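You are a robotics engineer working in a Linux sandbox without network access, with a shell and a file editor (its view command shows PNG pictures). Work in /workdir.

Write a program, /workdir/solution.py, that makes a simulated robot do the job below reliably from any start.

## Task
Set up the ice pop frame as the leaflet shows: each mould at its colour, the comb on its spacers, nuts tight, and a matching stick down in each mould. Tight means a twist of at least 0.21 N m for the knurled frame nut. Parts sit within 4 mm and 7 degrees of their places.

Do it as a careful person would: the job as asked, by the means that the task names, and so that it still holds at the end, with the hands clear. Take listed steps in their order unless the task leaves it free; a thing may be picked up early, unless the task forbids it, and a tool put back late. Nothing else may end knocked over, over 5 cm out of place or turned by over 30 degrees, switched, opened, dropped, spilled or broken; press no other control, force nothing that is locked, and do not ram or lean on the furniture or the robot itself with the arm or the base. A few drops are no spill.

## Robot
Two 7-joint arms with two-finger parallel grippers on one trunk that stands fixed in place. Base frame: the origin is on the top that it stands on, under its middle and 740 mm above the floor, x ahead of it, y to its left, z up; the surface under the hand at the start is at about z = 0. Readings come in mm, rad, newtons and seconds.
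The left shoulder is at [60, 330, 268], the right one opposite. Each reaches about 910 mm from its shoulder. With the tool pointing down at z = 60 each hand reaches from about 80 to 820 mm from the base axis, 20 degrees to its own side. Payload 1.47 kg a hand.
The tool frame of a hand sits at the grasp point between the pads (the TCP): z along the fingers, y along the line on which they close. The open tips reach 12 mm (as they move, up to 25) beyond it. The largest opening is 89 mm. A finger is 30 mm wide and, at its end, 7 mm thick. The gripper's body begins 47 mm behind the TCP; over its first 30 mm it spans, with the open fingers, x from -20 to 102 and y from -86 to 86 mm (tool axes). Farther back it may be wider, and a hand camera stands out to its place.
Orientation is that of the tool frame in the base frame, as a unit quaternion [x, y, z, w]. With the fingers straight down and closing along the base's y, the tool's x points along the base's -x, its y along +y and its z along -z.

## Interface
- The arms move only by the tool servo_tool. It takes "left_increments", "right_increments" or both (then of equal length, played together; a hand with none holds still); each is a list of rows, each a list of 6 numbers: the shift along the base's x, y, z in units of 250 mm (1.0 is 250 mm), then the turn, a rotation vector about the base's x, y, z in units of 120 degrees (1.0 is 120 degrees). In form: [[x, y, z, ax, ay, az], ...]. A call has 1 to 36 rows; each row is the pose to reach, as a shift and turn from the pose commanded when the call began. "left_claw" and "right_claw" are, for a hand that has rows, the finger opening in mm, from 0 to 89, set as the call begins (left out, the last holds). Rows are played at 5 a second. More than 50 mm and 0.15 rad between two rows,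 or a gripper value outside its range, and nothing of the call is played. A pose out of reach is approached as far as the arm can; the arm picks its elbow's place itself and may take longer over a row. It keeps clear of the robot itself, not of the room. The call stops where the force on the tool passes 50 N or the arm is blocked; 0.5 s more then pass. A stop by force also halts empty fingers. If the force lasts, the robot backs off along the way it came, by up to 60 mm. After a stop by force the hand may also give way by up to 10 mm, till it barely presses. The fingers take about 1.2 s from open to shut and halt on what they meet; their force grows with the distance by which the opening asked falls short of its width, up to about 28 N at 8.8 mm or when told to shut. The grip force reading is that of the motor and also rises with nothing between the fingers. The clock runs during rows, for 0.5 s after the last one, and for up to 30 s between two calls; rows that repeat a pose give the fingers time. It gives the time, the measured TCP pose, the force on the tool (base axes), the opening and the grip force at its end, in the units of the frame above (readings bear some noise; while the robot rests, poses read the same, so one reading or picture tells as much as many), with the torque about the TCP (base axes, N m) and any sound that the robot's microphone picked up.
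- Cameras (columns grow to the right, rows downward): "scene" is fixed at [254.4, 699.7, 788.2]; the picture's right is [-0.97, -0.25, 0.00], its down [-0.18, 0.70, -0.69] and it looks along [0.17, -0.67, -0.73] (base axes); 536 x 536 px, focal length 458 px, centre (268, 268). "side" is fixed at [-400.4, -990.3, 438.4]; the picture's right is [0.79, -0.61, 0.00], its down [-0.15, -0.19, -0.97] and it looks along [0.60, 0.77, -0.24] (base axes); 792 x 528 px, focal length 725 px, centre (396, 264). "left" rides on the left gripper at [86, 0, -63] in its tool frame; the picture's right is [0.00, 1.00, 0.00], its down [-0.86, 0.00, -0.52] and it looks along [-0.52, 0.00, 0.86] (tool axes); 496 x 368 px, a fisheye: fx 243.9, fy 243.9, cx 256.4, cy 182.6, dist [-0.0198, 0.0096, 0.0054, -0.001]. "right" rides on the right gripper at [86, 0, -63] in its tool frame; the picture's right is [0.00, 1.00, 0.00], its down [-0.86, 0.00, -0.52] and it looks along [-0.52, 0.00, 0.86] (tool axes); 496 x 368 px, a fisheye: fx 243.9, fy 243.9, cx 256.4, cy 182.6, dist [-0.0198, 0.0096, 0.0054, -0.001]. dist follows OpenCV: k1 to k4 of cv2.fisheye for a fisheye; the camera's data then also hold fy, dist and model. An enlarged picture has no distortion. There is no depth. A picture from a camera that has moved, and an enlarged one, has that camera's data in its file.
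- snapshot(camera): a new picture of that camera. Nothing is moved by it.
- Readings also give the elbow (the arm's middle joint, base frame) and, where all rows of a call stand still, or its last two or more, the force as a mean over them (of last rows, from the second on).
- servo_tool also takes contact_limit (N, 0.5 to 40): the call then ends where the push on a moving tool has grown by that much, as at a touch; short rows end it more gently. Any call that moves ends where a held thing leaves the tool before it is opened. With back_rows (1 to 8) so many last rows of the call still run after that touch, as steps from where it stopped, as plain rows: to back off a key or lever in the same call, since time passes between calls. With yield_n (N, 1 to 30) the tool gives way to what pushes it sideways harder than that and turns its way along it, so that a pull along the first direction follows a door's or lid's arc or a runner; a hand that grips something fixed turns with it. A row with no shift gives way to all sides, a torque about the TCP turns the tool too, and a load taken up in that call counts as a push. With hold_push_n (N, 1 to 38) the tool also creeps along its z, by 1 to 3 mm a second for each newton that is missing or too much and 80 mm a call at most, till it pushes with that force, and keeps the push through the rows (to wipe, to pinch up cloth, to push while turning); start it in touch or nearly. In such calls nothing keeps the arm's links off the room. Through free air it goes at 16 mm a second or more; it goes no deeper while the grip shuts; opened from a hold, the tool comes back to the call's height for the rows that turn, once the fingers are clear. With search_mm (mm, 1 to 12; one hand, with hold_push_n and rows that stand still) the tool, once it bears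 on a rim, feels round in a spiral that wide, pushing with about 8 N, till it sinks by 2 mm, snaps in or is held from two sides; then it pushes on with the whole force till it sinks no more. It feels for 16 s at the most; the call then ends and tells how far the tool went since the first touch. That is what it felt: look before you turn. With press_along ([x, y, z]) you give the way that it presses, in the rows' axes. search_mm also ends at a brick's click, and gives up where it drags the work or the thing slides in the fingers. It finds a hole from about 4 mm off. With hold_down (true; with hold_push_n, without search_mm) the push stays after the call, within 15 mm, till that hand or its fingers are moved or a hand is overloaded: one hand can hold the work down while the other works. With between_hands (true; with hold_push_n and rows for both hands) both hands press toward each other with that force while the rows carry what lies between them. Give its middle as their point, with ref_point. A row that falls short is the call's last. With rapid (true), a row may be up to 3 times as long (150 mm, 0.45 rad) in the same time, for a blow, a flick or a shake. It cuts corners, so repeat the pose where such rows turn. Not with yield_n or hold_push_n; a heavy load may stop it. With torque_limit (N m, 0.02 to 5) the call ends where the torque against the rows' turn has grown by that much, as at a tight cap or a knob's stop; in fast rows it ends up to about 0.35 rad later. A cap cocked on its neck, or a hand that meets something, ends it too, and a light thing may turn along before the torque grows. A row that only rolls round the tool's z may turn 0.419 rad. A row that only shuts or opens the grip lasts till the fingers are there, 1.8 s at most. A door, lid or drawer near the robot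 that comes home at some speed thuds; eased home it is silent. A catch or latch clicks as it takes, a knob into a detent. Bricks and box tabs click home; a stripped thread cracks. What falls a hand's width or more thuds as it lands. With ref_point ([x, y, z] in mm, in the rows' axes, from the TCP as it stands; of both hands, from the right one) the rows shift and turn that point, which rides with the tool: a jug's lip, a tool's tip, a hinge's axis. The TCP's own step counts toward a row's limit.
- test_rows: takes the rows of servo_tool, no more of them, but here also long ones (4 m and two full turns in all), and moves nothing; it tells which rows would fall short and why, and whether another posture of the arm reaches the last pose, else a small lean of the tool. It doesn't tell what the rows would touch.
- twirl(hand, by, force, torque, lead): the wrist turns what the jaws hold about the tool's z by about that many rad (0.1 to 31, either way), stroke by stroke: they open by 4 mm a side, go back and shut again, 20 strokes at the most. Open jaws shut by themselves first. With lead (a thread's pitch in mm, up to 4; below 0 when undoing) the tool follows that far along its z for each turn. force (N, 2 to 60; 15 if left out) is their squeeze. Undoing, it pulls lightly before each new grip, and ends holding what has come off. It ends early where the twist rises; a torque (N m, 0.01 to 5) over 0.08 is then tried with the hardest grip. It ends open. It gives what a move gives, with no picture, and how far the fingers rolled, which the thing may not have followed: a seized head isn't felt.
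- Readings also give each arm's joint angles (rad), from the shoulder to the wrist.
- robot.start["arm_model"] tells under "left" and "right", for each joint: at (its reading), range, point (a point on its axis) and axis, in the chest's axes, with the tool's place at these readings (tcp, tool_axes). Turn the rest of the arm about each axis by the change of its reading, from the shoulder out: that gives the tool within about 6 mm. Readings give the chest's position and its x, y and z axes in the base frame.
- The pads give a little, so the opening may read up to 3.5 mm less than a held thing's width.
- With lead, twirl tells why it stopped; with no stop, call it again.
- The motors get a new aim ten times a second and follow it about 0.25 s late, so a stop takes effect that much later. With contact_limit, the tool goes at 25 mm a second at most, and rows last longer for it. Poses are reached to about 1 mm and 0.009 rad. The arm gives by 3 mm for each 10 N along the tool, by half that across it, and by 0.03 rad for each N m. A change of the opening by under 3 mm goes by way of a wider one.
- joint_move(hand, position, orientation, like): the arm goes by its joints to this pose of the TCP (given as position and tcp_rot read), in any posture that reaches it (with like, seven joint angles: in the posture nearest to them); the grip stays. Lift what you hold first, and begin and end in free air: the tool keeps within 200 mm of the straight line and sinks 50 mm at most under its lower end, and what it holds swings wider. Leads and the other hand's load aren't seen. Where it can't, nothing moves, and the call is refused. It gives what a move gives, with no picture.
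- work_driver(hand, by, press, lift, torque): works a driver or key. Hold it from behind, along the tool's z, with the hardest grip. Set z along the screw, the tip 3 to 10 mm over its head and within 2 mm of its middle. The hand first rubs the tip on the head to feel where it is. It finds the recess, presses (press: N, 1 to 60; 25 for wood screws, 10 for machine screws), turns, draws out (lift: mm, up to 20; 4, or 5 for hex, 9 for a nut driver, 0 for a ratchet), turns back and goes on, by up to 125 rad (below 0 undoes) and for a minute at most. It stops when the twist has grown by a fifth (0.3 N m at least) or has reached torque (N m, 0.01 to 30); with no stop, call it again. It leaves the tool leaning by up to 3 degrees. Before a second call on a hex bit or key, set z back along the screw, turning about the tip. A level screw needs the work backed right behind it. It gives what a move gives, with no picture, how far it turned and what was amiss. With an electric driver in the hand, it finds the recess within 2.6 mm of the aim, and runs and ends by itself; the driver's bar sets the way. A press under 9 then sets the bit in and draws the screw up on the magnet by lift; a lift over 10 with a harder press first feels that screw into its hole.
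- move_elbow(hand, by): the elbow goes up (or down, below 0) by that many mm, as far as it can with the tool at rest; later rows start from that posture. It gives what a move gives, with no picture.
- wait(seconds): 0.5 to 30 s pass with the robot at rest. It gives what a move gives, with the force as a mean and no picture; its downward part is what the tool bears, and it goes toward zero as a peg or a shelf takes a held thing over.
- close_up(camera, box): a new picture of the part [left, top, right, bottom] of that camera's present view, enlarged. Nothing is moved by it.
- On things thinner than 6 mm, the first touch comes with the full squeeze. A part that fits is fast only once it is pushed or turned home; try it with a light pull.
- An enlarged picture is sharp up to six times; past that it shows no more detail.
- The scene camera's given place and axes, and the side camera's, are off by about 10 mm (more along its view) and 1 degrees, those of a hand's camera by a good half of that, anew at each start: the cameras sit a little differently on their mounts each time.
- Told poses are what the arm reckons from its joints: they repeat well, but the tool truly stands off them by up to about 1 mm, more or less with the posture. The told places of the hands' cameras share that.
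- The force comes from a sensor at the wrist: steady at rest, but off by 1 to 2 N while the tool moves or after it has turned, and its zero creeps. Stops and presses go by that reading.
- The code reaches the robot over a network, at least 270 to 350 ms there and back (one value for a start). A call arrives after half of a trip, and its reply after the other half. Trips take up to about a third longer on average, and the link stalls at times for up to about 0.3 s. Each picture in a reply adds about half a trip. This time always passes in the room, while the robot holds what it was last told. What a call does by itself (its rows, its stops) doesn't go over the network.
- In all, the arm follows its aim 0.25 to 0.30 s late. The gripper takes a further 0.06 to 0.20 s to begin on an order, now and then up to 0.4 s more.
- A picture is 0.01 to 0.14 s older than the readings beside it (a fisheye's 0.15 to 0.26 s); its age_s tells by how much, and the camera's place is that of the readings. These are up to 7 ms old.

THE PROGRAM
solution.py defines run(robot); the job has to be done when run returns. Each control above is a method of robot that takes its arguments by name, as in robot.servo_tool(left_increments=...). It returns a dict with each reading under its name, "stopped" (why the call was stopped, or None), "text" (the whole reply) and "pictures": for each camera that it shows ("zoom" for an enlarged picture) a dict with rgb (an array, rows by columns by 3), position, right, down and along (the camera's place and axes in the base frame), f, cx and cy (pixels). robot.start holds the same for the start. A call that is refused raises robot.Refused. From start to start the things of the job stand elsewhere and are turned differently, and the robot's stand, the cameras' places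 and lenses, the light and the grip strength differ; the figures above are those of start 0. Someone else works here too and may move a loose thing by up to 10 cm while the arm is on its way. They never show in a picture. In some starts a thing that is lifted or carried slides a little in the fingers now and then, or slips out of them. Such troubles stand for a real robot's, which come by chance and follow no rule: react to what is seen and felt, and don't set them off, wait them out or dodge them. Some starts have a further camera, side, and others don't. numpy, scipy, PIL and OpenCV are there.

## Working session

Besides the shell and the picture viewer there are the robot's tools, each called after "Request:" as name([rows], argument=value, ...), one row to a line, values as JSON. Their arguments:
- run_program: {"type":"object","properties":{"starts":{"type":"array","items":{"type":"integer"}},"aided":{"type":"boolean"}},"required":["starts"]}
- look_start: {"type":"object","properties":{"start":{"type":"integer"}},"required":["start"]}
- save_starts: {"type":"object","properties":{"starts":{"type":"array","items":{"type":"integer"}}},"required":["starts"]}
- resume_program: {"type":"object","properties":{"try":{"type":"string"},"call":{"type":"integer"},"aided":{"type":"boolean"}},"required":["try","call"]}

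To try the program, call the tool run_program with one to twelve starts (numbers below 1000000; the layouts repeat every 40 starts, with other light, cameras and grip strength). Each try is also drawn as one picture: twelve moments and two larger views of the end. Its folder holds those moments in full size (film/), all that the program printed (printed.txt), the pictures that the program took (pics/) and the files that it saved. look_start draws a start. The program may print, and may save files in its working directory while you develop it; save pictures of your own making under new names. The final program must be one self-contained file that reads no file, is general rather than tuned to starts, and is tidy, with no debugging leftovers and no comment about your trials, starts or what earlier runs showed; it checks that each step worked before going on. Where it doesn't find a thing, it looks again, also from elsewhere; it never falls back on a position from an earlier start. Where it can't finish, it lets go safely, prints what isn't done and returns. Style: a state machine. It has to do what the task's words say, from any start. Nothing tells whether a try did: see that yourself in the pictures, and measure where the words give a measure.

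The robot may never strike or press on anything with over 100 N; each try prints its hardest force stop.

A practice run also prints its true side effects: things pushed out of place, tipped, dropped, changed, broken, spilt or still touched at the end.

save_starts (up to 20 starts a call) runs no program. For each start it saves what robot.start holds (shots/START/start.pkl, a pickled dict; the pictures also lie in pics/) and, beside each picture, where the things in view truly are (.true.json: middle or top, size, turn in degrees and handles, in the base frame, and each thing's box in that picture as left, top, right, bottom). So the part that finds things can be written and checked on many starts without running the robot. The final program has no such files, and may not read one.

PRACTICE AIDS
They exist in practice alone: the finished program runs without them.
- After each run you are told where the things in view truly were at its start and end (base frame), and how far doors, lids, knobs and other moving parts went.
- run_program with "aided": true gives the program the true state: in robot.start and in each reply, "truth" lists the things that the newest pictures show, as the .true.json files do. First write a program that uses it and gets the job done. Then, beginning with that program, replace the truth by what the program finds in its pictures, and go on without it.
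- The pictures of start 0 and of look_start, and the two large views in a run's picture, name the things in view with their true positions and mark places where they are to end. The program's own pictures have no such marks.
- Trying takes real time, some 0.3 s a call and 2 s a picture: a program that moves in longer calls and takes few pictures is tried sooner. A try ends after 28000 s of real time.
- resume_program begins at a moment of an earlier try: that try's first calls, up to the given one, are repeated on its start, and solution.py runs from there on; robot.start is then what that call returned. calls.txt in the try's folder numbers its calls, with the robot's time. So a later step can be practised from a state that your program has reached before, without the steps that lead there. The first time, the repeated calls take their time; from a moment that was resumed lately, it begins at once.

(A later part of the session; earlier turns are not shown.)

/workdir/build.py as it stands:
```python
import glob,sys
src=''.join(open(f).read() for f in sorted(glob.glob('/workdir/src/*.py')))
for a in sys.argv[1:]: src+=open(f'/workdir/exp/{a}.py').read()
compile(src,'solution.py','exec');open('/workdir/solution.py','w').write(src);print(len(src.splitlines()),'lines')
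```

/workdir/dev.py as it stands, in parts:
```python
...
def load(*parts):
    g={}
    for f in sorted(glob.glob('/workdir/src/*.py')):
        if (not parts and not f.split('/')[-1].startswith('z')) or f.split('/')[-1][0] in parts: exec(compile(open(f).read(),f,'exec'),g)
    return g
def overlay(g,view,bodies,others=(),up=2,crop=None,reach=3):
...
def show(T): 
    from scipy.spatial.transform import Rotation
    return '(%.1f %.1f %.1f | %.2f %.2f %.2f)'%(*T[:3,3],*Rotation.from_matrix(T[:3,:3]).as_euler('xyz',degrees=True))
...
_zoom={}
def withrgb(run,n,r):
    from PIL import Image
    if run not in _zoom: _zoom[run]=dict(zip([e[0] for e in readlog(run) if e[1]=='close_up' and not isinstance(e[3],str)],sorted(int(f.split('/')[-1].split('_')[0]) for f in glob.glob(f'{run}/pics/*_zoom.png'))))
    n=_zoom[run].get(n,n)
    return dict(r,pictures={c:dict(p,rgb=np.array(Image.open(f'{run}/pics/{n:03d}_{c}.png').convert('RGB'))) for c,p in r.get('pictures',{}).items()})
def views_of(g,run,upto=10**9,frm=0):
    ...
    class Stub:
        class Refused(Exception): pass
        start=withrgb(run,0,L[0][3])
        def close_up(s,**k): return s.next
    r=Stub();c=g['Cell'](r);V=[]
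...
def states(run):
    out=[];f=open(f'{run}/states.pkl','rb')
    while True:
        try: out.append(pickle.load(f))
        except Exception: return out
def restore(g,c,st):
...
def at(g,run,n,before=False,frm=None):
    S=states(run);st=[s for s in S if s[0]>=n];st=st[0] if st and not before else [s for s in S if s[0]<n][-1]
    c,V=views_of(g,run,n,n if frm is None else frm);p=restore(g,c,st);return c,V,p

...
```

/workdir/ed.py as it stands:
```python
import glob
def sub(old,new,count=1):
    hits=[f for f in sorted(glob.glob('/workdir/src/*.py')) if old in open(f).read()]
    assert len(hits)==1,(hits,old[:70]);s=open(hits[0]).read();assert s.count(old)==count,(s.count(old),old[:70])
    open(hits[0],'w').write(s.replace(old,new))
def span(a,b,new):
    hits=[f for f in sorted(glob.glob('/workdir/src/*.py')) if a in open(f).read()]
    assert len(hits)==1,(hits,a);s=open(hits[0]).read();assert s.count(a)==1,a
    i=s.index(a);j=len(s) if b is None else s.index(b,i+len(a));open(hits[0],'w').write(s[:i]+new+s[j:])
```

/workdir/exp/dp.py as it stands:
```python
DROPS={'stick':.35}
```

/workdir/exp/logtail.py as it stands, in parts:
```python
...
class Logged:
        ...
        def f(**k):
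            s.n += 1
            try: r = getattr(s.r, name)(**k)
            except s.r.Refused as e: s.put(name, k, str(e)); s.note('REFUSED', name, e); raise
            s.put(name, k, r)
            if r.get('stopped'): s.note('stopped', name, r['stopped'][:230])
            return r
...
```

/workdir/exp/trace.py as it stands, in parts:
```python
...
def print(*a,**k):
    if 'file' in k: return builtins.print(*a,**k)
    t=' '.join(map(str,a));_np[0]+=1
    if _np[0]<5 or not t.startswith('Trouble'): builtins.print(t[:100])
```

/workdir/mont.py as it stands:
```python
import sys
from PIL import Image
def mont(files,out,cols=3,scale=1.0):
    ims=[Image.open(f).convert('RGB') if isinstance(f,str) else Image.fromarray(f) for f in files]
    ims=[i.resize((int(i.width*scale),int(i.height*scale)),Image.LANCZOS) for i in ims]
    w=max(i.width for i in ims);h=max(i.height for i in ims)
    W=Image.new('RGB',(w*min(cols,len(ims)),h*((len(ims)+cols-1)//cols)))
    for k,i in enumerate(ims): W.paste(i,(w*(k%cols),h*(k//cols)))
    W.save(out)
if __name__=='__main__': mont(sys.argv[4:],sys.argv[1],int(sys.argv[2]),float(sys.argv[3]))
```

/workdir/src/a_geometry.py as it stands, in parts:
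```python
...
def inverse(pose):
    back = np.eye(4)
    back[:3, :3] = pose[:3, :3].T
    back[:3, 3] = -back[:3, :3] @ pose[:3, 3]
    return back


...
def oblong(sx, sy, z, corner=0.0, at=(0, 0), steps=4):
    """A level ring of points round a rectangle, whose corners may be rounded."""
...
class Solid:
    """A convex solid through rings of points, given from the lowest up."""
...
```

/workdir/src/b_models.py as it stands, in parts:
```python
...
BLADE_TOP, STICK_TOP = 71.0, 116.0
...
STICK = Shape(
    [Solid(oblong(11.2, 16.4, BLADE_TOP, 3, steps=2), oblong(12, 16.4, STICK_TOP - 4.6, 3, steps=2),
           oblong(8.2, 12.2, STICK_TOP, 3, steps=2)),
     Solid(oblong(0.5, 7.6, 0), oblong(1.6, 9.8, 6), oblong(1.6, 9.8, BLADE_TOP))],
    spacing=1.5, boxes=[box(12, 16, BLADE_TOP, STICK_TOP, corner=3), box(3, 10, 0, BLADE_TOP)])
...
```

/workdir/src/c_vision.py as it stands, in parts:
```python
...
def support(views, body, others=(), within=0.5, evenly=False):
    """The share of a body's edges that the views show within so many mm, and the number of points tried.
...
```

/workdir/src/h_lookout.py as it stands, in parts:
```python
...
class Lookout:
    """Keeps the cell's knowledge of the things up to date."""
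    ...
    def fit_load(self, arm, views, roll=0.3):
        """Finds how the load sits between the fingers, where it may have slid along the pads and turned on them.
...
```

```bash
cd /workdir && head -40 runs/033_start88/notes.txt | cut -c1-170
```

```text
  0   655 == orange stick (394.0 -341.0 4.0|0.0 0.0 64.3) right w12/26 p0 r0 cost 30.0 -> orange stick at +0 mm cpu 24.5
 11   703     refit orange stick [-0.6 0.2 -0.0|-0.0 0.0 0.0] 0.72
 13   709   grip 12.0 [0.1 0.1 0.2]
 15   714     detour 82 cpu 0.4
 27   742     detour 70 cpu 0.7
 35   754     load [-0.2 0.3 -0.3|0.2 -0.1 -0.0] 0.55 504
 35   754     frame True [-0.2 0.5 0.4|-0.0 -0.0 0.0] 0.59 27
 36   762   lower [0.3 0.4 0.1|-0.0 0.0 0.2] [-0.5 -0.1  1.4] [ 0.03 -0.01  0.  ]
 39   765     frame True [0.0 0.0 -0.0|0.0 0.0 0.0] 0.00 0
 39   765     refit orange stick [-0.5 -0.3 0.9|-0.5 -0.0 0.5] 0.77
 49   778     frame True [0.0 0.0 0.0|0.0 0.0 0.0] 0.00 0
 49   778 == yellow nut (54.3 -232.3 0.0|-0.0 -0.0 -64.5) left w28/42 p-20 r0 cost 12.4 -> yellow nut at +170 mm cpu 0.5
 55   788     refit yellow nut [-0.3 -0.8 0.0|0.0 -0.0 0.0] 0.84
 57   795   grip 27.3 [-0.2  0.2  0.9]
 64   803     load [-0.5 0.2 -0.4|0.0 0.3 -0.0] 0.94 316
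 64   803     frame True [1.6 -1.3 0.2|-0.0 0.0 0.0] 0.83 119
 65   808 stopped servo_tool stopped in row 7 (left hand): the force on the tool changed by as much as was asked; the commanded pose now lies on the row's line, as far al
 65   808   lower [-0.3 -0.1 0.5|0.1 0.3 -0.0] [ 0.  -0.7  0.2] [ 0.01 -0.02 -0.01]
 68   811     frame True [0.2 0.6 -0.0|-0.0 0.0 -0.2] 0.75 57
 68   811     refit yellow nut [-1.9 0.5 0.8|0.1 0.1 0.7] 0.97
 68   811 == yellow nut (362.2 -188.8 121.7|0.0 0.0 -1.8) left w28/42 p0 r0 cost 2.0 -> yellow nut at +170 mm cpu 0.3
 73   819     refit yellow nut [-1.7 0.8 0.0|0.0 0.0 0.0] 0.87
 74   823   grip 42.0 [-0.4  0.   0.3]
 75   888   tighten [-2.2 0.3 3.9|0.0 0.0 0.0] [-1.1 -2.1  0.1] [ 0.32 -0.16  0.02]
 78   891     frame True [-0.9 -0.6 0.1|-0.0 0.0 0.1] 1.00 94
 78   891     refit yellow nut [-1.1 1.2 1.9|1.2 0.6 -1.1] 0.97
 78   891 == yellow nut (361.9 -189.2 118.0|0.0 0.0 -2.7) right w28/42 p0 r0 cost 2.1 -> yellow nut at +170 mm cpu 0.4
 78   891     detour 68 cpu 0.7
 85   908     refit yellow nut [0.3 0.6 0.0|0.0 -0.0 -0.0] 0.82
 86   911   grip 42.0 [ 0.3 -0.3 -0.1]
 87   986 stopped twirl the twist at the wrist rose to the torque asked for
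 87   986   tighten [0.2 0.4 3.6|0.0 -0.0 -0.0] [-0.2 -0.2  0.2] [ 0.04 -0.03  0.01]
 90   989     frame True [-0.6 -0.5 -0.2|-0.0 0.0 0.2] 0.98 292
 90   989     refit yellow nut [1.0 -1.4 1.9|-0.3 -0.3 0.5] 0.98
 90   989 == orange stick (394.1 -340.6 4.0|0.0 0.0 64.3) right w16/30 p0 r0 cost 1.6 -> orange stick at -120 mm cpu 0.0
 95   994     refit orange stick [-0.5 0.1 0.0|-0.0 0.0 -0.0] 0.91
 97  1000   grip 15.9 [0.1 0.4 0.2]
104  1009     load [0.1 -0.2 0.1|-0.2 -0.2 0.0] 0.85 484
104  1009     frame True [0.5 -0.2 0.0|-0.0 0.0 0.1] 0.98 130
105  1016   lower [0.5 -0.3 0.0|-0.5 -0.0 -0.1] [-0.2  0.1  0.9] [-0.01 -0.02  0.  ]
```

```bash
cd /workdir && cat d35.py; python3 - <<'E'
from dev import *
g=load();globals().update(g);ims=[]
for run,n in(('runs/033_start88',35),('runs/032_start100',21),('runs/033_start88',104)):
    try:
        c,V,p=at(g,run,n,frm=n-1)
    except Exception as e: print(repr(e));continue
    ims+=[overlay(g,V[1],[p],c.things,crop=620)];print([support([v],p,c.things,.4,evenly=True) for v in V])
mont(ims,'v/a.png',3,1)
E
```

```text
from dev import *
import sys
g=load();globals().update(g)
run=sys.argv[1];n=int(sys.argv[2])
S=states(run)
k=[i for i,s in enumerate(S) if s[0]==n and s[1]=='aim'][0];prev,st=S[k-1],S[k]
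c,V=views_of(g,run,st[0],st[0]-1);part=restore(g,c,prev)
arm=V[0].arm;start=part.pose;others=c.things;views=V[::-1]
pads = arm.pose @ shift(Z * (tip_reach(arm.opening) - 7));sight = pads @ turn(Y * -46 * DEG)
ims=[]
for angle,span,freedom in [(0,0,.1),(0,0,2),(-7,16,2)]:
    part.pose = about(pads[:3, 3], pads[:3, 1] * angle * DEG) @ start
    if span: slide(views, part, others, span, (pads[:3, 0], pads[:3, 2]))
    fit(views, [Freedom(part, (3,.5,freedom,.3,.3+2*freedom,.3), sight)], others, (10,6,3,2,2))
    print(show(inverse(arm.pose)@part.pose),[support([v],part,others,.3) for v in views])
    ims.append(overlay(g,views[0],[part],others,up=3,crop=600))
cv2.imwrite('v/a.png',np.hstack(ims)[...,::-1])
FileNotFoundError(2, 'No such file or directory')
FileNotFoundError(2, 'No such file or directory')
FileNotFoundError(2, 'No such file or directory')Traceback (most recent call last):
  File "<stdin>", line 8, in <module>
  File "/workdir/mont.py", line 6, in mont
    w=max(i.width for i in ims);h=max(i.height for i in ims)
ValueError: max() iterable argument is empty
```

```bash
cd /workdir && ls runs/033_start88/pics | head -8 | tr '\n' ' '; python3 - <<'E'
s=open('dev.py').read()
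s=s.replace("        start=withrgb(run,0,L[0][3])\n","        start=withrgb(run,0,L[0][3]) if glob.glob(f'{run}/pics/000_left.png') else dict(L[0][3],pictures={c:dict(p,rgb=np.zeros((368,496,3),'u1')) for c,p in L[0][3]['pictures'].items()})\n")
open('dev.py','w').write(s)
E
cat > /tmp/t.py <<'E'
import sys;sys.path.insert(0,'/workdir')
from dev import *
g=load();globals().update(g);ims=[]
for run,n in(('runs/033_start88',35),('runs/032_start100',21),('runs/033_start88',104)):
    st=[s for s in states(run) if s[0]==n and s[1]=='aim'][0];c,V=views_of(g,run,n,n-1);p=restore(g,c,st)
    ims+=[overlay(g,V[1],[p],c.things,crop=620)];print([support([v],p,c.things,.4,evenly=True) for v in V])
mont(ims,'v/a.png',3,1)
E
python3 /tmp/t.py
```

```text
332_zoom.json 332_zoom.png 344_zoom.json 344_zoom.png 368_zoom.json 368_zoom.png 369_zoom.json 369_zoom.png [(np.float64(0.18366388016864088), np.float64(252.00000000000026)), (np.float64(0.3107035728243186), np.float64(252.00000000000006))]
[(np.float64(0.04862802984769353), np.float64(244.00000000000003)), (np.float64(0.3005040808071231), np.float64(244.0000000000006))]
[(np.float64(0.11875324853831536), np.float64(241.99999999999991)), (np.float64(0.37247589507588913), np.float64(242.0000000000001))]
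```

View /workdir/v/a.png

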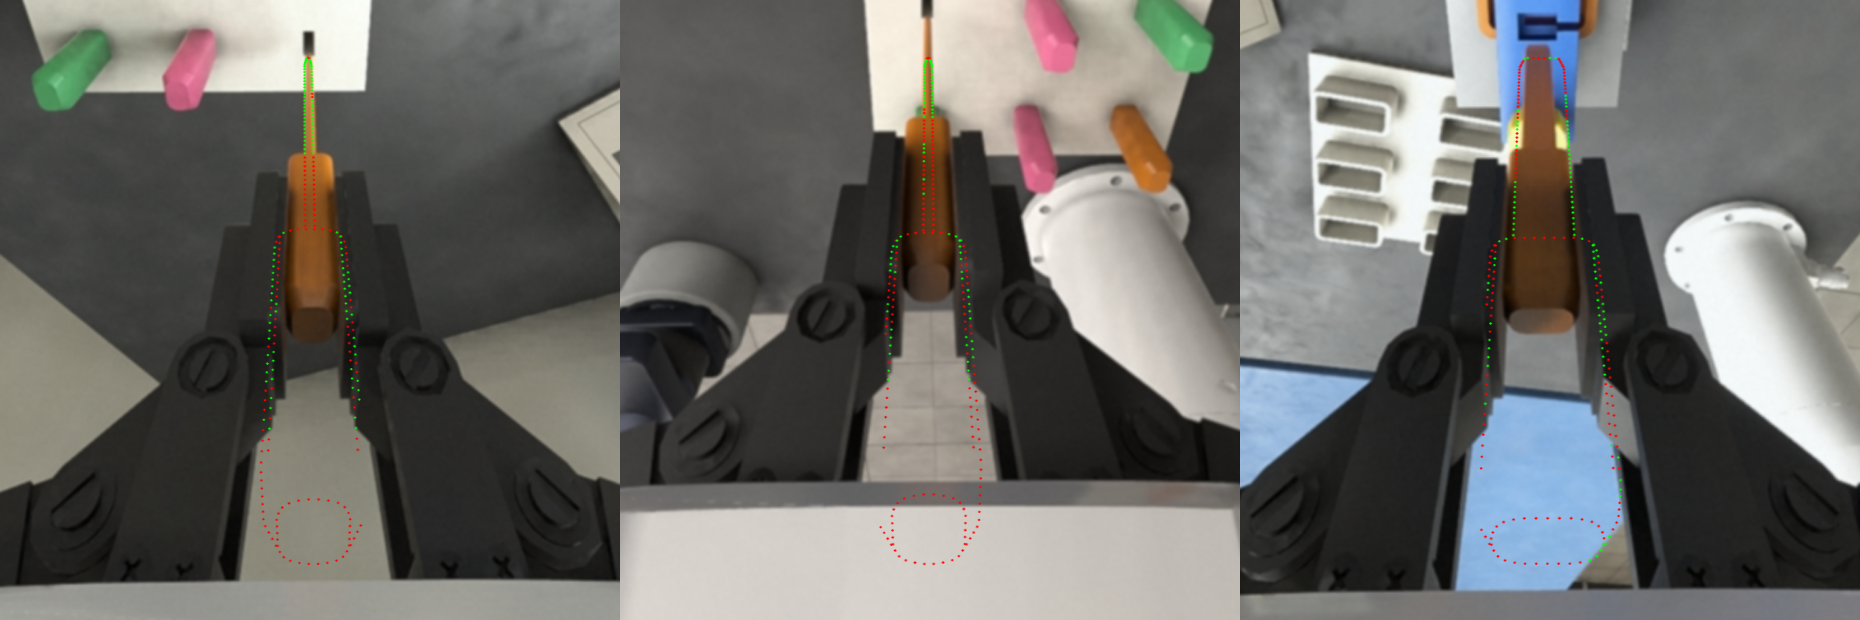

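```bash
cd /workdir && python3 - <<'E'
s=open('dev.py').read()
s=s.replace("and not isinstance(e[3],str)],sorted(int(f.split('/')[-1].split('_')[0]) for f in glob.glob(f'{run}/pics/*_zoom.png'))))","and not isinstance(e[3],str)][::-1],sorted(int(f.split('/')[-1].split('_')[0]) for f in glob.glob(f'{run}/pics/*_zoom.png'))[::-1]))")
open('dev.py','w').write(s)
E
python3 /tmp/t.py; grep -n "^def support" -A22 src/c_vision.py
```

```text
[(np.float64(0.6884364119336164), np.float64(252.00000000000026)), (np.float64(0.7638263039175068), np.float64(252.00000000000006))]
[(np.float64(0.8080074425422716), np.float64(244.00000000000003)), (np.float64(0.8104733158571669), np.float64(244.0000000000006))]
[(np.float64(0.9031784148623523), np.float64(241.99999999999991)), (np.float64(0.8615429541651741), np.float64(242.0000000000001))]
305:def support(views, body, others=(), within=0.5, evenly=False):
306-    """The share of a body's edges that the views show within so many mm, and the number of points tried.
307-
308-    Taken evenly, the edges that run across the picture count as much in all as those that run down it.
309-    """
310-    found, tried = np.zeros((2, 2))
311-    for view in views:
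312-        trace = Trace(view, body, others, int(np.clip(1.5 * within * view.scale(body.middle), 4, 12)))
313-        if len(trace.index):
314-            offsets, clear = trace.edges()
315-            found += ((clear > 0) & (np.abs(offsets) < np.maximum(1.2, within * norm(trace.gain)))) @ trace.across ** 2
316-            tried += np.sum(trace.across ** 2, axis=0)
317-    return np.mean(found / np.maximum(tried, 1)) if evenly else found.sum() / max(tried.sum(), 1), tried.sum()
```

View /workdir/v/a.png

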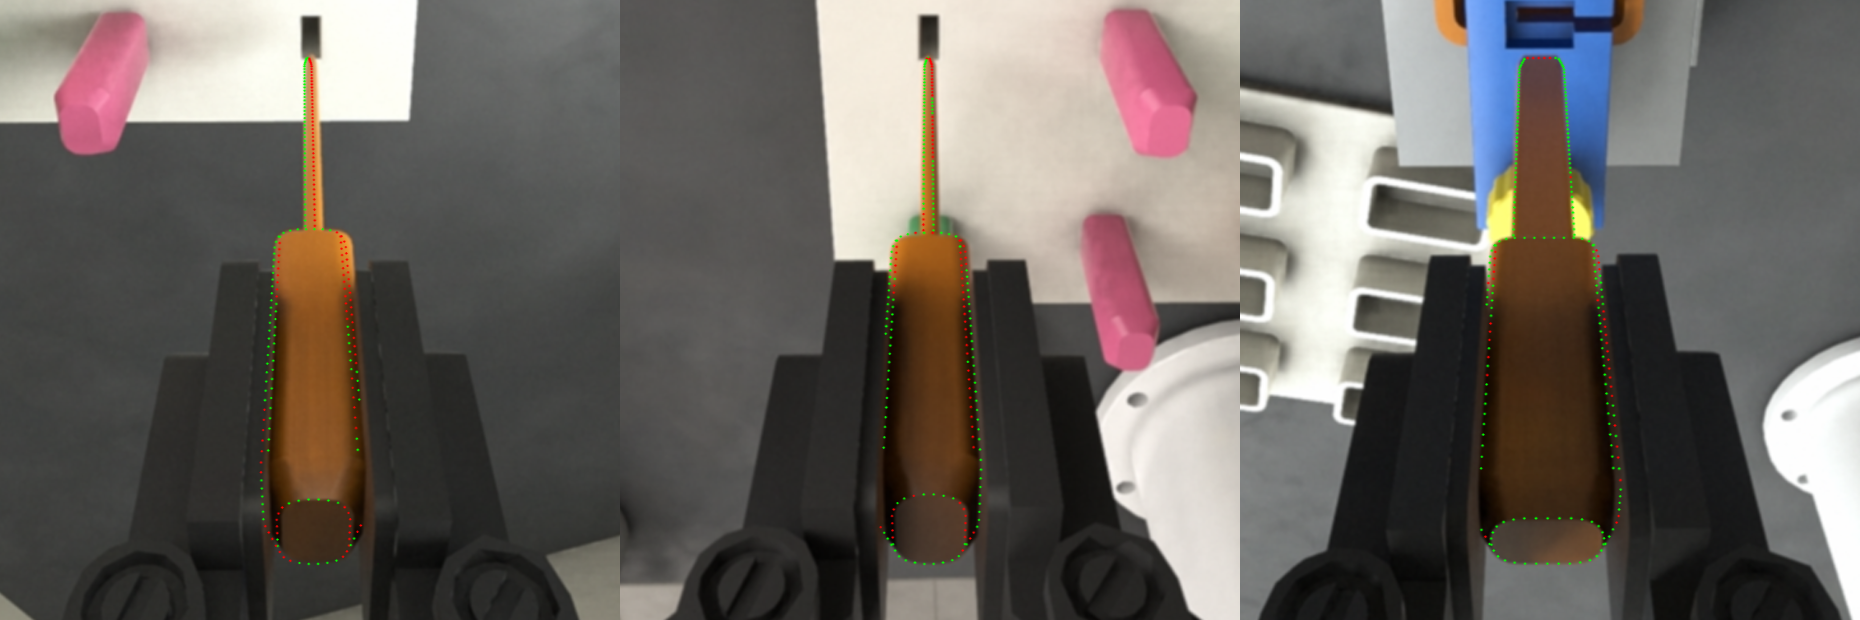

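```bash
cd /workdir && python3 - <<'E'
from ed import *
sub("oblong(11.2, 16.4, BLADE_TOP, 3, steps=2), oblong(12, 16.4,","oblong(12.2, 16.4, BLADE_TOP, 3, steps=2), oblong(12.2, 16.4,")
sub("Solid(oblong(0.5, 7.6, 0), oblong(1.6, 9.8, 6), oblong(1.6, 9.8, BLADE_TOP))","Solid(oblong(1.2, 7.6, 0), oblong(2.5, 9.8, 6), oblong(2.5, 9.8, BLADE_TOP))")
E
cat >> /tmp/t.py <<'E'
for run,n in(('runs/033_start88',35),('runs/032_start100',21),('runs/033_start88',104)):
    S=states(run);k=[i for i,s in enumerate(S) if s[0]==n and s[1]=='aim'][0];c,V=views_of(g,run,n,n-1);p=restore(g,c,S[k-1]);a=V[0].arm;a.load=p;p0=p.pose
    Lookout(c).fit_load(a,V[::-1]);print(show(inverse(p0)@p.pose),support(V,p,c.things,.4,evenly=True))
E
python3 /tmp/t.py | tail -3
echo "DROPS={'stick':.15,'nut':.3,'spacer':.3,'mould':.12,'comb':.3}" > exp/dp.py; python3 build.py logtail trace dp drop; cp -r src bak/src7
```

```text
(0.3 -0.4 0.3 | -0.07 0.06 0.12) (np.float64(0.8303992565120402), np.float64(475.99999999999943))
(-0.2 0.8 0.2 | 0.38 -0.01 -0.08) (np.float64(0.9066170815459991), np.float64(486.0000000000002))
(0.6 0.1 -0.1 | 0.20 -0.39 -0.01) (np.float64(0.8716091320518574), np.float64(483.99999999999983))
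2503 lines
```

Request:
run_program(starts=[80,81,82,84,85,87,89,90,91,92])

```text
start 80: the program ran to its end; ended at 1596 s after 738 calls; force stops 0; side effects: none; picture: runs/034_start80/film.png
truly, at the start (base frame, mm): ice pop frame middle [396.0, -80.0, 65.0], turned -102.0 degrees; orange pop mould middle [505.0, 233.0, 42.0], turned 9.0 degrees; pink pop mould middle [317.0, 175.0, 50.0], turned -90.0 degrees; green pop mould middle [283.0, 400.0, 13.0], turned -83.0 degrees; orange pop mould middle [317.0, 235.0, 50.0], turned -90.0 degrees; green pop mould middle [403.0, 175.0, 50.0], turned -90.0 degrees; pink pop mould middle [587.0, 281.0, 42.0], turned 158.0 degrees; orange pop stick middle [357.0, -421.0, 62.0], turned -96.0 degrees; pink pop stick middle [421.0, -380.0, 62.0], turned -96.0 degrees; green pop stick middle [416.0, -428.0, 62.0], turned -96.0 degrees; orange pop stick middle [427.0, -332.0, 62.0], turned -96.0 degrees; green pop stick middle [367.0, -326.0, 62.0], turned -96.0 degrees; pink pop stick middle [362.0, -373.0, 62.0], turned -96.0 degrees; stick comb middle [203.0, -82.0, 6.0], turned -86.0 degrees; spacer middle [230.0, 174.0, 11.0], turned -50.0 degrees; spacer middle [274.0, -170.0, 11.0], turned -34.0 degrees
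truly, at the end (base frame, mm): ice pop frame middle [396.0, -80.0, 65.0], turned -102.0 degrees; orange pop mould middle [422.0, 38.0, 52.0], turned 78.0 degrees; pink pop mould middle [373.0, -197.0, 52.0], turned -102.0 degrees; green pop mould middle [382.0, -150.0, 52.0], turned -102.0 degrees; orange pop mould middle [392.0, -103.0, 52.0], turned -102.0 degrees; green pop mould middle [402.0, -56.0, 52.0], turned -102.0 degrees; pink pop mould middle [412.0, -10.0, 52.0], turned 78.0 degrees; orange pop stick middle [393.0, -104.0, 96.0], turned -102.0 degrees; pink pop stick middle [412.0, -8.0, 96.0], turned -102.0 degrees; green pop stick middle [418.0, -242.0, 6.0], turned 75.0 degrees; orange pop stick middle [421.0, 38.0, 96.0], turned -102.0 degrees; green pop stick middle [402.0, -56.0, 96.0], turned -102.0 degrees; pink pop stick middle [372.0, -197.0, 96.0], turned -102.0 degrees; stick comb middle [397.0, -79.0, 108.0], turned -102.0 degrees; spacer middle [432.0, 87.0, 91.0], turned -57.0 degrees; spacer middle [362.0, -247.0, 91.0], turned -58.0 degrees
Trouble in 'carry': the green mould slipped out of the fingers
Trouble in 'carry': the yellow nut slipped out of the fingers
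Trouble in 'carry': the orange stick slipped out of the fingers
Trouble in 'check': the pink stick isn't where it was put
solution.py:2434: UserWarning: Gimbal lock detected. Setting third angle to zero since it is not possible to uniquely determine all angles.
  try: gen.send((r,time.process_time()-t))
Not done: green stick at +72 mm
t 1595.4 calls 738

start 81: the program ran to its end; ended at 1445 s after 636 calls; force stops 0; side effects: none; picture: runs/034_start81/film.png
truly, at the start (base frame, mm): ice pop frame middle [370.0, 38.0, 65.0], turned -81.0 degrees; orange pop mould middle [403.0, 335.0, 50.0], turned -90.0 degrees; pink pop mould middle [317.0, 275.0, 50.0], turned -90.0 degrees; green pop mould middle [216.0, 361.0, 42.0], turned 17.0 degrees; orange pop mould middle [317.0, 335.0, 50.0], turned -90.0 degrees; green pop mould middle [403.0, 275.0, 50.0], turned -90.0 degrees; pink pop mould middle [416.0, 486.0, 42.0], turned 177.0 degrees; orange pop stick middle [353.0, -348.0, 62.0], turned -79.0 degrees; pink pop stick middle [403.0, -289.0, 62.0], turned -79.0 degrees; green pop stick middle [412.0, -336.0, 62.0], turned -79.0 degrees; orange pop stick middle [393.0, -242.0, 62.0], turned -79.0 degrees; green pop stick middle [334.0, -254.0, 62.0], turned -79.0 degrees; pink pop stick middle [344.0, -301.0, 62.0], turned -79.0 degrees; stick comb middle [252.0, 1.0, 6.0], turned -93.0 degrees; spacer middle [183.0, 129.0, 11.0], turned 16.0 degrees; spacer middle [168.0, -256.0, 11.0], turned -73.0 degrees
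truly, at the end (base frame, mm): ice pop frame middle [370.0, 38.0, 65.0], turned -81.0 degrees; orange pop mould middle [375.0, 14.0, 52.0], turned -81.0 degrees; pink pop mould middle [389.0, -81.0, 52.0], turned -81.0 degrees; green pop mould middle [367.0, 62.0, 52.0], turned 99.0 degrees; orange pop mould middle [353.0, 156.0, 52.0], turned -81.0 degrees; green pop mould middle [382.0, -34.0, 52.0], turned -81.0 degrees; pink pop mould middle [359.0, 108.0, 52.0], turned 99.0 degrees; orange pop stick middle [375.0, 13.0, 96.0], turned -81.0 degrees; pink pop stick middle [360.0, 109.0, 96.0], turned -81.0 degrees; green pop stick middle [383.0, -34.0, 96.0], turned -81.0 degrees; orange pop stick middle [353.0, 156.0, 96.0], turned -81.0 degrees; green pop stick middle [368.0, 61.0, 96.0], turned -81.0 degrees; pink pop stick middle [390.0, -81.0, 96.0], turned -81.0 degrees; stick comb middle [371.0, 37.0, 108.0], turned -81.0 degrees; spacer middle [345.0, 206.0, 91.0], turned -15.0 degrees; spacer middle [396.0, -130.0, 91.0], turned -164.0 degrees
Trouble in 'carry': the orange mould slipped out of the fingers
Trouble in 'carry': the white spacer slipped out of the fingers
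Trouble in 'carry': the white spacer slipped out of the fingers
Trouble in 'check': the orange stick isn't where it was put
solution.py:2434: UserWarning: Gimbal lock detected. Setting third angle to zero since it is not possible to uniquely determine all angles.
  try: gen.send((r,time.process_time()-t))
The frame is set up.
t 1444.6 calls 636

start 82: the program ran to its end; ended at 1181 s after 502 calls; force stops 0; side effects: none; picture: runs/034_start82/film.png
truly, at the start (base frame, mm): ice pop frame middle [391.0, 76.0, 65.0], turned -102.0 degrees; orange pop mould middle [403.0, 385.0, 50.0], turned -90.0 degrees; pink pop mould middle [237.0, 302.0, 13.0], turned -172.0 degrees; green pop mould middle [205.0, 551.0, 42.0], turned 178.0 degrees; orange pop mould middle [317.0, 385.0, 50.0], turned -90.0 degrees; green pop mould middle [403.0, 325.0, 50.0], turned -90.0 degrees; pink pop mould middle [563.0, 405.0, 42.0], turned -6.0 degrees; orange pop stick middle [290.0, -299.0, 62.0], turned -77.0 degrees; pink pop stick middle [337.0, -238.0, 62.0], turned -77.0 degrees; green pop stick middle [348.0, -285.0, 62.0], turned -77.0 degrees; orange pop stick middle [326.0, -191.0, 62.0], turned -77.0 degrees; green pop stick middle [267.0, -205.0, 62.0], turned -77.0 degrees; pink pop stick middle [278.0, -252.0, 62.0], turned -77.0 degrees; stick comb middle [243.0, 64.0, 6.0], turned -90.0 degrees; spacer middle [187.0, 186.0, 11.0], turned -70.0 degrees; spacer middle [122.0, -42.0, 11.0], turned -140.0 degrees
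truly, at the end (base frame, mm): ice pop frame middle [391.0, 76.0, 65.0], turned -102.0 degrees; orange pop mould middle [416.0, 193.0, 52.0], turned -102.0 degrees; pink pop mould middle [368.0, -41.0, 52.0], turned -102.0 degrees; green pop mould middle [396.0, 100.0, 52.0], turned 78.0 degrees; orange pop mould middle [387.0, 52.0, 52.0], turned -102.0 degrees; green pop mould middle [377.0, 5.0, 52.0], turned -102.0 degrees; pink pop mould middle [407.0, 146.0, 52.0], turned 78.0 degrees; orange pop stick middle [290.0, -299.0, 62.0], turned -77.0 degrees; pink pop stick middle [337.0, -238.0, 62.0], turned -77.0 degrees; green pop stick middle [348.0, -285.0, 62.0], turned -77.0 degrees; orange pop stick middle [326.0, -191.0, 62.0], turned -77.0 degrees; green pop stick middle [267.0, -205.0, 62.0], turned -77.0 degrees; pink pop stick middle [278.0, -252.0, 62.0], turned -77.0 degrees; stick comb middle [391.0, 75.0, 108.0], turned -102.0 degrees; spacer middle [426.0, 243.0, 91.0], turned -109.0 degrees; spacer middle [357.0, -91.0, 91.0], turned -157.0 degrees
Trouble in 'carry': the white spacer slipped out of the fingers
Trouble in 'carry': the yellow nut slipped out of the fingers
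Trouble in 'carry': the yellow nut slipped out of the fingers
Trouble in 'choose': no yellow nut is in sight
Not done: yellow nut at -170 mm, orange stick at -120 mm, orange stick at +24 mm, pink stick at -72 
t 1180.9 calls 502

start 84: the program ran to its end; ended at 1132 s after 506 calls; force stops 0; side effects: none; picture: runs/034_start84/film.png
truly, at the start (base frame, mm): ice pop frame middle [351.0, -19.0, 65.0], turned -95.0 degrees; orange pop mould middle [604.0, 225.0, 42.0], turned -30.0 degrees; pink pop mould middle [317.0, 225.0, 50.0], turned -90.0 degrees; green pop mould middle [281.0, 414.0, 42.0], turned -55.0 degrees; orange pop mould middle [317.0, 285.0, 50.0], turned -90.0 degrees; green pop mould middle [507.0, 199.0, 42.0], turned 71.0 degrees; pink pop mould middle [388.0, 451.0, 42.0], turned -31.0 degrees; orange pop stick middle [322.0, -400.0, 62.0], turned -101.0 degrees; pink pop stick middle [390.0, -365.0, 62.0], turned -101.0 degrees; green pop stick middle [380.0, -412.0, 62.0], turned -101.0 degrees; orange pop stick middle [399.0, -318.0, 62.0], turned -101.0 degrees; green pop stick middle [340.0, -306.0, 62.0], turned -101.0 degrees; pink pop stick middle [331.0, -353.0, 62.0], turned -101.0 degrees; stick comb middle [214.0, -14.0, 6.0], turned -102.0 degrees; spacer middle [118.0, 157.0, 11.0], turned -55.0 degrees; spacer middle [73.0, -175.0, 11.0], turned -171.0 degrees
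truly, at the end (base frame, mm): ice pop frame middle [352.0, -19.0, 65.0], turned -95.0 degrees; orange pop mould middle [351.0, -43.0, 52.0], turned -95.0 degrees; pink pop mould middle [343.0, -138.0, 52.0], turned -95.0 degrees; green pop mould middle [355.0, 5.0, 52.0], turned -95.0 degrees; orange pop mould middle [363.0, 101.0, 52.0], turned -95.0 degrees; green pop mould middle [347.0, -91.0, 52.0], turned 85.0 degrees; pink pop mould middle [359.0, 52.0, 52.0], turned -95.0 degrees; orange pop stick middle [351.0, -43.0, 96.0], turned -95.0 degrees; pink pop stick middle [344.0, -140.0, 96.0], turned -95.0 degrees; green pop stick middle [347.0, -91.0, 96.0], turned -95.0 degrees; orange pop stick middle [363.0, 101.0, 96.0], turned -95.0 degrees; green pop stick middle [355.0, 5.0, 96.0], turned -95.0 degrees; pink pop stick middle [359.0, 52.0, 96.0], turned -95.0 degrees; stick comb middle [353.0, -19.0, 108.0], turned -95.0 degrees; spacer middle [367.0, 150.0, 91.0], turned 107.0 degrees; spacer middle [338.0, -189.0, 91.0], turned -152.0 degrees
Trouble in 'carry': the white spacer slipped out of the fingers
solution.py:2434: UserWarning: Gimbal lock detected. Setting third angle to zero since it is not possible to uniquely determine all angles.
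  try: gen.send((r,time.process_time()-t))
Trouble in 'approach': the yellow nut isn't where it was
Trouble in 'carry': the right hand would fall short
The frame is set up.
t 1131.0 calls 506

start 85: the program ran to its end; ended at 1377 s after 534 calls; force stops 0; side effects: none; picture: runs/034_start85/film.png
truly, at the start (base frame, mm): ice pop frame middle [307.0, 120.0, 65.0], turned -143.0 degrees; orange pop mould middle [559.0, 360.0, 50.0], turned -131.0 degrees; pink pop mould middle [455.0, 371.0, 50.0], turned -131.0 degrees; green pop mould middle [642.0, 502.0, 42.0], turned 83.0 degrees; orange pop mould middle [495.0, 416.0, 50.0], turned -131.0 degrees; green pop mould middle [520.0, 315.0, 50.0], turned -131.0 degrees; pink pop mould middle [674.0, 268.0, 42.0], turned -142.0 degrees; orange pop stick middle [69.0, -173.0, 62.0], turned -118.0 degrees; pink pop stick middle [144.0, -159.0, 62.0], turned -118.0 degrees; green pop stick middle [121.0, -201.0, 62.0], turned -118.0 degrees; orange pop stick middle [167.0, -117.0, 62.0], turned -118.0 degrees; green pop stick middle [114.0, -88.0, 62.0], turned -118.0 degrees; pink pop stick middle [92.0, -130.0, 62.0], turned -118.0 degrees; stick comb middle [236.0, 202.0, 6.0], turned -134.0 degrees; spacer middle [375.0, 462.0, 11.0], turned 35.0 degrees; spacer middle [-4.0, 153.0, 11.0], turned 28.0 degrees
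truly, at the end (base frame, mm): ice pop frame middle [307.0, 120.0, 65.0], turned -143.0 degrees; orange pop mould middle [404.0, 192.0, 52.0], turned -143.0 degrees; pink pop mould middle [366.0, 163.0, 52.0], turned 37.0 degrees; green pop mould middle [327.0, 134.0, 52.0], turned 37.0 degrees; orange pop mould middle [289.0, 105.0, 52.0], turned -143.0 degrees; green pop mould middle [251.0, 76.0, 52.0], turned -143.0 degrees; pink pop mould middle [213.0, 48.0, 52.0], turned 37.0 degrees; orange pop stick middle [69.0, -173.0, 62.0], turned -118.0 degrees; pink pop stick middle [144.0, -159.0, 62.0], turned -118.0 degrees; green pop stick middle [121.0, -201.0, 62.0], turned -118.0 degrees; orange pop stick middle [167.0, -117.0, 62.0], turned -118.0 degrees; green pop stick middle [114.0, -88.0, 62.0], turned -118.0 degrees; pink pop stick middle [92.0, -130.0, 62.0], turned -118.0 degrees; stick comb middle [308.0, 121.0, 108.0], turned -143.0 degrees; spacer middle [443.0, 222.0, 91.0], turned -71.0 degrees; spacer middle [172.0, 18.0, 91.0], turned 66.0 degrees
Trouble in 'carry': the pink mould slipped out of the fingers
Trouble in 'carry': the white spacer slipped out of the fingers
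solution.py:2434: UserWarning: Gimbal lock detected. Setting third angle to zero since it is not possible to uniquely determine all angles.
  try: gen.send((r,time.process_time()-t))
Trouble in 'carry': the yellow nut slipped out of the fingers
Trouble in 'choose': the yellow nut can't be gripped as it seems to lie
Not done: yellow nut at -170 mm, orange stick at -120 mm, orange stick at +24 mm, pink stick at -72 
t 1376.5 calls 534

start 87: the program ran to its end; ended at 1019 s after 445 calls; force stops 0; side effects: none; picture: runs/034_start87/film.png
truly, at the start (base frame, mm): ice pop frame middle [361.0, 0.0, 65.0], turned 95.0 degrees; orange pop mould middle [386.0, 313.0, 50.0], turned -89.0 degrees; pink pop mould middle [301.0, 253.0, 50.0], turned -89.0 degrees; green pop mould middle [253.0, 511.0, 42.0], turned 33.0 degrees; orange pop mould middle [300.0, 313.0, 50.0], turned -89.0 degrees; green pop mould middle [387.0, 253.0, 50.0], turned -89.0 degrees; pink pop mould middle [371.0, 453.0, 42.0], turned 112.0 degrees; orange pop stick middle [385.0, -336.0, 62.0], turned -94.0 degrees; pink pop stick middle [448.0, -292.0, 62.0], turned -94.0 degrees; green pop stick middle [445.0, -340.0, 62.0], turned -94.0 degrees; orange pop stick middle [451.0, -244.0, 62.0], turned -94.0 degrees; green pop stick middle [391.0, -241.0, 62.0], turned -94.0 degrees; pink pop stick middle [388.0, -289.0, 62.0], turned -94.0 degrees; stick comb middle [250.0, 20.0, 6.0], turned -90.0 degrees; spacer middle [200.0, 175.0, 11.0], turned 148.0 degrees; spacer middle [193.0, -32.0, 11.0], turned 157.0 degrees
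truly, at the end (base frame, mm): ice pop frame middle [360.0, 0.0, 65.0], turned 95.0 degrees; orange pop mould middle [370.0, -120.0, 52.0], turned -85.0 degrees; pink pop mould middle [366.0, -73.0, 52.0], turned -85.0 degrees; green pop mould middle [354.0, 71.0, 52.0], turned -85.0 degrees; orange pop mould middle [358.0, 24.0, 52.0], turned -85.0 degrees; green pop mould middle [362.0, -25.0, 52.0], turned -85.0 degrees; pink pop mould middle [350.0, 119.0, 52.0], turned 95.0 degrees; orange pop stick middle [371.0, -121.0, 96.0], turned -85.0 degrees; pink pop stick middle [367.0, -73.0, 96.0], turned -85.0 degrees; green pop stick middle [363.0, -25.0, 96.0], turned -86.0 degrees; orange pop stick middle [358.0, 22.0, 96.0], turned -85.0 degrees; green pop stick middle [354.0, 70.0, 96.0], turned -85.0 degrees; pink pop stick middle [350.0, 118.0, 96.0], turned -85.0 degrees; stick comb middle [360.0, -1.0, 108.0], turned 95.0 degrees; spacer middle [345.0, 169.0, 91.0], turned 153.0 degrees; spacer middle [374.0, -169.0, 91.0], turned 116.0 degrees
Trouble in 'approach': the white spacer isn't where it was
The frame is set up.
t 1018.7 calls 445

start 89: the program ran to its end; ended at 1245 s after 568 calls; force stops 0; side effects: none; picture: runs/034_start89/film.png
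truly, at the start (base frame, mm): ice pop frame middle [395.0, 35.0, 65.0], turned -83.0 degrees; orange pop mould middle [403.0, 335.0, 50.0], turned -90.0 degrees; pink pop mould middle [201.0, 223.0, 13.0], turned 13.0 degrees; green pop mould middle [317.0, 395.0, 50.0], turned -90.0 degrees; orange pop mould middle [317.0, 335.0, 50.0], turned -90.0 degrees; green pop mould middle [403.0, 275.0, 50.0], turned -90.0 degrees; pink pop mould middle [503.0, 372.0, 42.0], turned 34.0 degrees; orange pop stick middle [356.0, -347.0, 62.0], turned -115.0 degrees; pink pop stick middle [431.0, -330.0, 62.0], turned -115.0 degrees; green pop stick middle [410.0, -373.0, 62.0], turned -115.0 degrees; orange pop stick middle [451.0, -286.0, 62.0], turned -115.0 degrees; green pop stick middle [397.0, -261.0, 62.0], turned -115.0 degrees; pink pop stick middle [377.0, -304.0, 62.0], turned -115.0 degrees; stick comb middle [231.0, 11.0, 6.0], turned -93.0 degrees; spacer middle [47.0, 159.0, 11.0], turned -70.0 degrees; spacer middle [87.0, -52.0, 11.0], turned 87.0 degrees
truly, at the end (base frame, mm): ice pop frame middle [394.0, 36.0, 65.0], turned -83.0 degrees; orange pop mould middle [398.0, 12.0, 52.0], turned 97.0 degrees; pink pop mould middle [411.0, -84.0, 52.0], turned 97.0 degrees; green pop mould middle [393.0, 59.0, 52.0], turned -83.0 degrees; orange pop mould middle [380.0, 154.0, 52.0], turned -83.0 degrees; green pop mould middle [404.0, -35.0, 52.0], turned -83.0 degrees; pink pop mould middle [386.0, 107.0, 52.0], turned 98.0 degrees; orange pop stick middle [397.0, 12.0, 96.0], turned -83.0 degrees; pink pop stick middle [410.0, -82.0, 96.0], turned -83.0 degrees; green pop stick middle [403.0, -35.0, 96.0], turned -83.0 degrees; orange pop stick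 middle [379.0, 155.0, 96.0], turned -83.0 degrees; green pop stick middle [392.0, 61.0, 96.0], turned -83.0 degrees; pink pop stick middle [385.0, 108.0, 96.0], turned -83.0 degrees; stick comb middle [395.0, 36.0, 108.0], turned -83.0 degrees; spacer middle [373.0, 205.0, 91.0], turned -130.0 degrees; spacer middle [418.0, -133.0, 91.0], turned 110.0 degrees
Trouble in 'carry': the orange mould slipped out of the fingers
Trouble in 'carry': the green mould slipped out of the fingers
Trouble in 'carry': stopped in row 18 (left hand): the arm was blocked (arm near the other arm); the
Trouble in 'check': the pink stick isn't where it was put
The frame is set up.
t 1244.5 calls 568

start 90: the program ran to its end; ended at 1521 s after 749 calls; force stops 0; side effects: none; picture: runs/034_start90/film.png
truly, at the start (base frame, mm): ice pop frame middle [327.0, -20.0, 65.0], turned -96.0 degrees; orange pop mould middle [354.0, 429.0, 13.0], turned 104.0 degrees; pink pop mould middle [317.0, 225.0, 50.0], turned -90.0 degrees; green pop mould middle [262.0, 460.0, 13.0], turned -83.0 degrees; orange pop mould middle [317.0, 285.0, 50.0], turned -90.0 degrees; green pop mould middle [403.0, 225.0, 50.0], turned -90.0 degrees; pink pop mould middle [415.0, 484.0, 42.0], turned -136.0 degrees; orange pop stick middle [334.0, -385.0, 62.0], turned -103.0 degrees; pink pop stick middle [403.0, -353.0, 62.0], turned -103.0 degrees; green pop stick middle [392.0, -399.0, 62.0], turned -103.0 degrees; orange pop stick middle [414.0, -306.0, 62.0], turned -103.0 degrees; green pop stick middle [356.0, -292.0, 62.0], turned -103.0 degrees; pink pop stick middle [345.0, -339.0, 62.0], turned -103.0 degrees; stick comb middle [114.0, -71.0, 6.0], turned 86.0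 degrees; spacer middle [232.0, 273.0, 11.0], turned -172.0 degrees; spacer middle [183.0, -183.0, 11.0], turned -39.0 degrees
truly, at the end (base frame, mm): ice pop frame middle [326.0, -20.0, 65.0], turned -96.0 degrees; orange pop mould middle [339.0, 99.0, 52.0], turned -96.0 degrees; pink pop mould middle [316.0, -140.0, 52.0], turned -95.0 degrees; green pop mould middle [330.0, 4.0, 52.0], turned 84.0 degrees; orange pop mould middle [325.0, -45.0, 52.0], turned -96.0 degrees; green pop mould middle [320.0, -91.0, 52.0], turned -96.0 degrees; pink pop mould middle [335.0, 51.0, 52.0], turned -96.0 degrees; orange pop stick middle [326.0, -43.0, 96.0], turned -96.0 degrees; pink pop stick middle [316.0, -139.0, 96.0], turned -96.0 degrees; green pop stick middle [321.0, -92.0, 96.0], turned -96.0 degrees; orange pop stick middle [340.0, 100.0, 96.0], turned -96.0 degrees; green pop stick middle [331.0, 4.0, 96.0], turned -96.0 degrees; pink pop stick middle [335.0, 52.0, 96.0], turned 84.0 degrees; stick comb middle [328.0, -20.0, 108.0], turned -96.0 degrees; spacer middle [345.0, 150.0, 91.0], turned 153.0 degrees; spacer middle [311.0, -189.0, 91.0], turned -11.0 degrees
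Trouble in 'carry': the white spacer slipped out of the fingers
solution.py:2434: UserWarning: Gimbal lock detected. Setting third angle to zero since it is not possible to uniquely determine all angles.
  try: gen.send((r,time.process_time()-t))
Trouble in 'carry': the white spacer slipped out of the fingers
Trouble in 'carry': the blue comb slipped out of the fingers
Trouble in 'carry': the yellow nut slipped out of the fingers
The frame is set up.
t 1520.1 calls 749

start 91: the program ran to its end; ended at 1392 s after 643 calls; force stops 0; side effects: none; picture: runs/034_start91/film.png
truly, at the start (base frame, mm): ice pop frame middle [348.0, 64.0, 65.0], turned -90.0 degrees; orange pop mould middle [415.0, 393.0, 50.0], turned -73.0 degrees; pink pop mould middle [351.0, 311.0, 50.0], turned -73.0 degrees; green pop mould middle [315.0, 425.0, 50.0], turned -73.0 degrees; orange pop mould middle [333.0, 368.0, 50.0], turned -73.0 degrees; green pop mould middle [466.0, 160.0, 42.0], turned 177.0 degrees; pink pop mould middle [397.0, 451.0, 50.0], turned -73.0 degrees; orange pop stick middle [321.0, -318.0, 62.0], turned -95.0 degrees; pink pop stick middle [385.0, -276.0, 62.0], turned -95.0 degrees; green pop stick middle [381.0, -324.0, 62.0], turned -95.0 degrees; orange pop stick middle [389.0, -228.0, 62.0], turned -95.0 degrees; green pop stick middle [330.0, -223.0, 62.0], turned -95.0 degrees; pink pop stick middle [325.0, -271.0, 62.0], turned -95.0 degrees; stick comb middle [254.0, 59.0, 6.0], turned -91.0 degrees; spacer middle [235.0, 275.0, 11.0], turned -177.0 degrees; spacer middle [188.0, -154.0, 11.0], turned -73.0 degrees
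truly, at the end (base frame, mm): ice pop frame middle [347.0, 65.0, 65.0], turned -91.0 degrees; orange pop mould middle [349.0, 185.0, 52.0], turned -90.0 degrees; pink pop mould middle [347.0, -54.0, 52.0], turned -91.0 degrees; green pop mould middle [349.0, 90.0, 52.0], turned -90.0 degrees; orange pop mould middle [348.0, 42.0, 52.0], turned -91.0 degrees; green pop mould middle [348.0, -7.0, 52.0], turned 89.0 degrees; pink pop mould middle [348.0, 137.0, 52.0], turned -91.0 degrees; orange pop stick middle [202.0, -53.0, 6.0], turned -61.0 degrees; pink pop stick middle [385.0, -276.0, 62.0], turned -95.0 degrees; green pop stick middle [381.0, -324.0, 62.0], turned -95.0 degrees; orange pop stick middle [350.0, 185.0, 96.0], turned -91.0 degrees; green pop stick middle [330.0, -223.0, 62.0], turned -95.0 degrees; pink pop stick middle [326.0, -271.0, 62.0], turned -95.0 degrees; stick comb middle [348.0, 65.0, 108.0], turned -91.0 degrees; spacer middle [350.0, 236.0, 91.0], turned 167.0 degrees; spacer middle [347.0, -105.0, 91.0], turned -47.0 degrees
Trouble in 'survey': the frame isn't where it was
Trouble in 'approach': the yellow nut isn't where it was
Trouble in 'carry': the orange stick slipped out of the fingers
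solution.py:2434: UserWarning: Gimbal lock detected. Setting third angle to zero since it is not possible to uniquely determine all angles.
  try: gen.send((r,time.process_time()-t))
Trouble in 'lift': the orange stick is caught
Not done: orange stick at +24 mm, pink stick at -72 mm, pink stick at +120 mm, green stick at -24 mm
t 1391.9 calls 643

start 92: the program ran to its end; ended at 1145 s after 505 calls; force stops 0; side effects: none; picture: runs/034_start92/film.png
truly, at the start (base frame, mm): ice pop frame middle [378.0, -40.0, 65.0], turned -90.0 degrees; orange pop mould middle [572.0, 181.0, 42.0], turned 126.0 degrees; pink pop mould middle [306.0, 169.0, 44.0], turned 145.0 degrees; green pop mould middle [341.0, 428.0, 13.0], turned 50.0 degrees; orange pop mould middle [303.0, 284.0, 50.0], turned -92.0 degrees; green pop mould middle [473.0, 170.0, 42.0], turned 132.0 degrees; pink pop mould middle [483.0, 337.0, 42.0], turned 25.0 degrees; orange pop stick middle [349.0, -376.0, 62.0], turned -97.0 degrees; pink pop stick middle [415.0, -335.0, 62.0], turned -97.0 degrees; green pop stick middle [409.0, -383.0, 62.0], turned -97.0 degrees; orange pop stick middle [421.0, -288.0, 62.0], turned -97.0 degrees; green pop stick middle [361.0, -280.0, 62.0], turned -97.0 degrees; pink pop stick middle [355.0, -328.0, 62.0], turned -97.0 degrees; stick comb middle [260.0, -36.0, 6.0], turned -90.0 degrees; spacer middle [106.0, 51.0, 11.0], turned 14.0 degrees; spacer middle [107.0, -231.0, 11.0], turned 87.0 degrees
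truly, at the end (base frame, mm): ice pop frame middle [378.0, -40.0, 65.0], turned -90.0 degrees; orange pop mould middle [379.0, -64.0, 52.0], turned 90.0 degrees; pink pop mould middle [379.0, -160.0, 52.0], turned 90.0 degrees; green pop mould middle [379.0, -16.0, 52.0], turned -89.0 degrees; orange pop mould middle [379.0, 80.0, 52.0], turned -90.0 degrees; green pop mould middle [378.0, -111.0, 52.0], turned 90.0 degrees; pink pop mould middle [379.0, 31.0, 52.0], turned 90.0 degrees; orange pop stick middle [380.0, -64.0, 96.0], turned -90.0 degrees; pink pop stick middle [380.0, -160.0, 96.0], turned -89.0 degrees; green pop stick middle [380.0, -112.0, 96.0], turned -90.0 degrees; orange pop stick middle [379.0, 80.0, 96.0], turned -90.0 degrees; green pop stick middle [379.0, -16.0, 96.0], turned -89.0 degrees; pink pop stick middle [379.0, 32.0, 96.0], turned -89.0 degrees; stick comb middle [379.0, -40.0, 108.0], turned -90.0 degrees; spacer middle [378.0, 130.0, 91.0], turned 17.0 degrees; spacer middle [379.0, -211.0, 91.0], turned 125.0 degrees
Trouble in 'carry': the orange stick slipped out of the fingers
The frame is set up.
t 1144.3 calls 505
```

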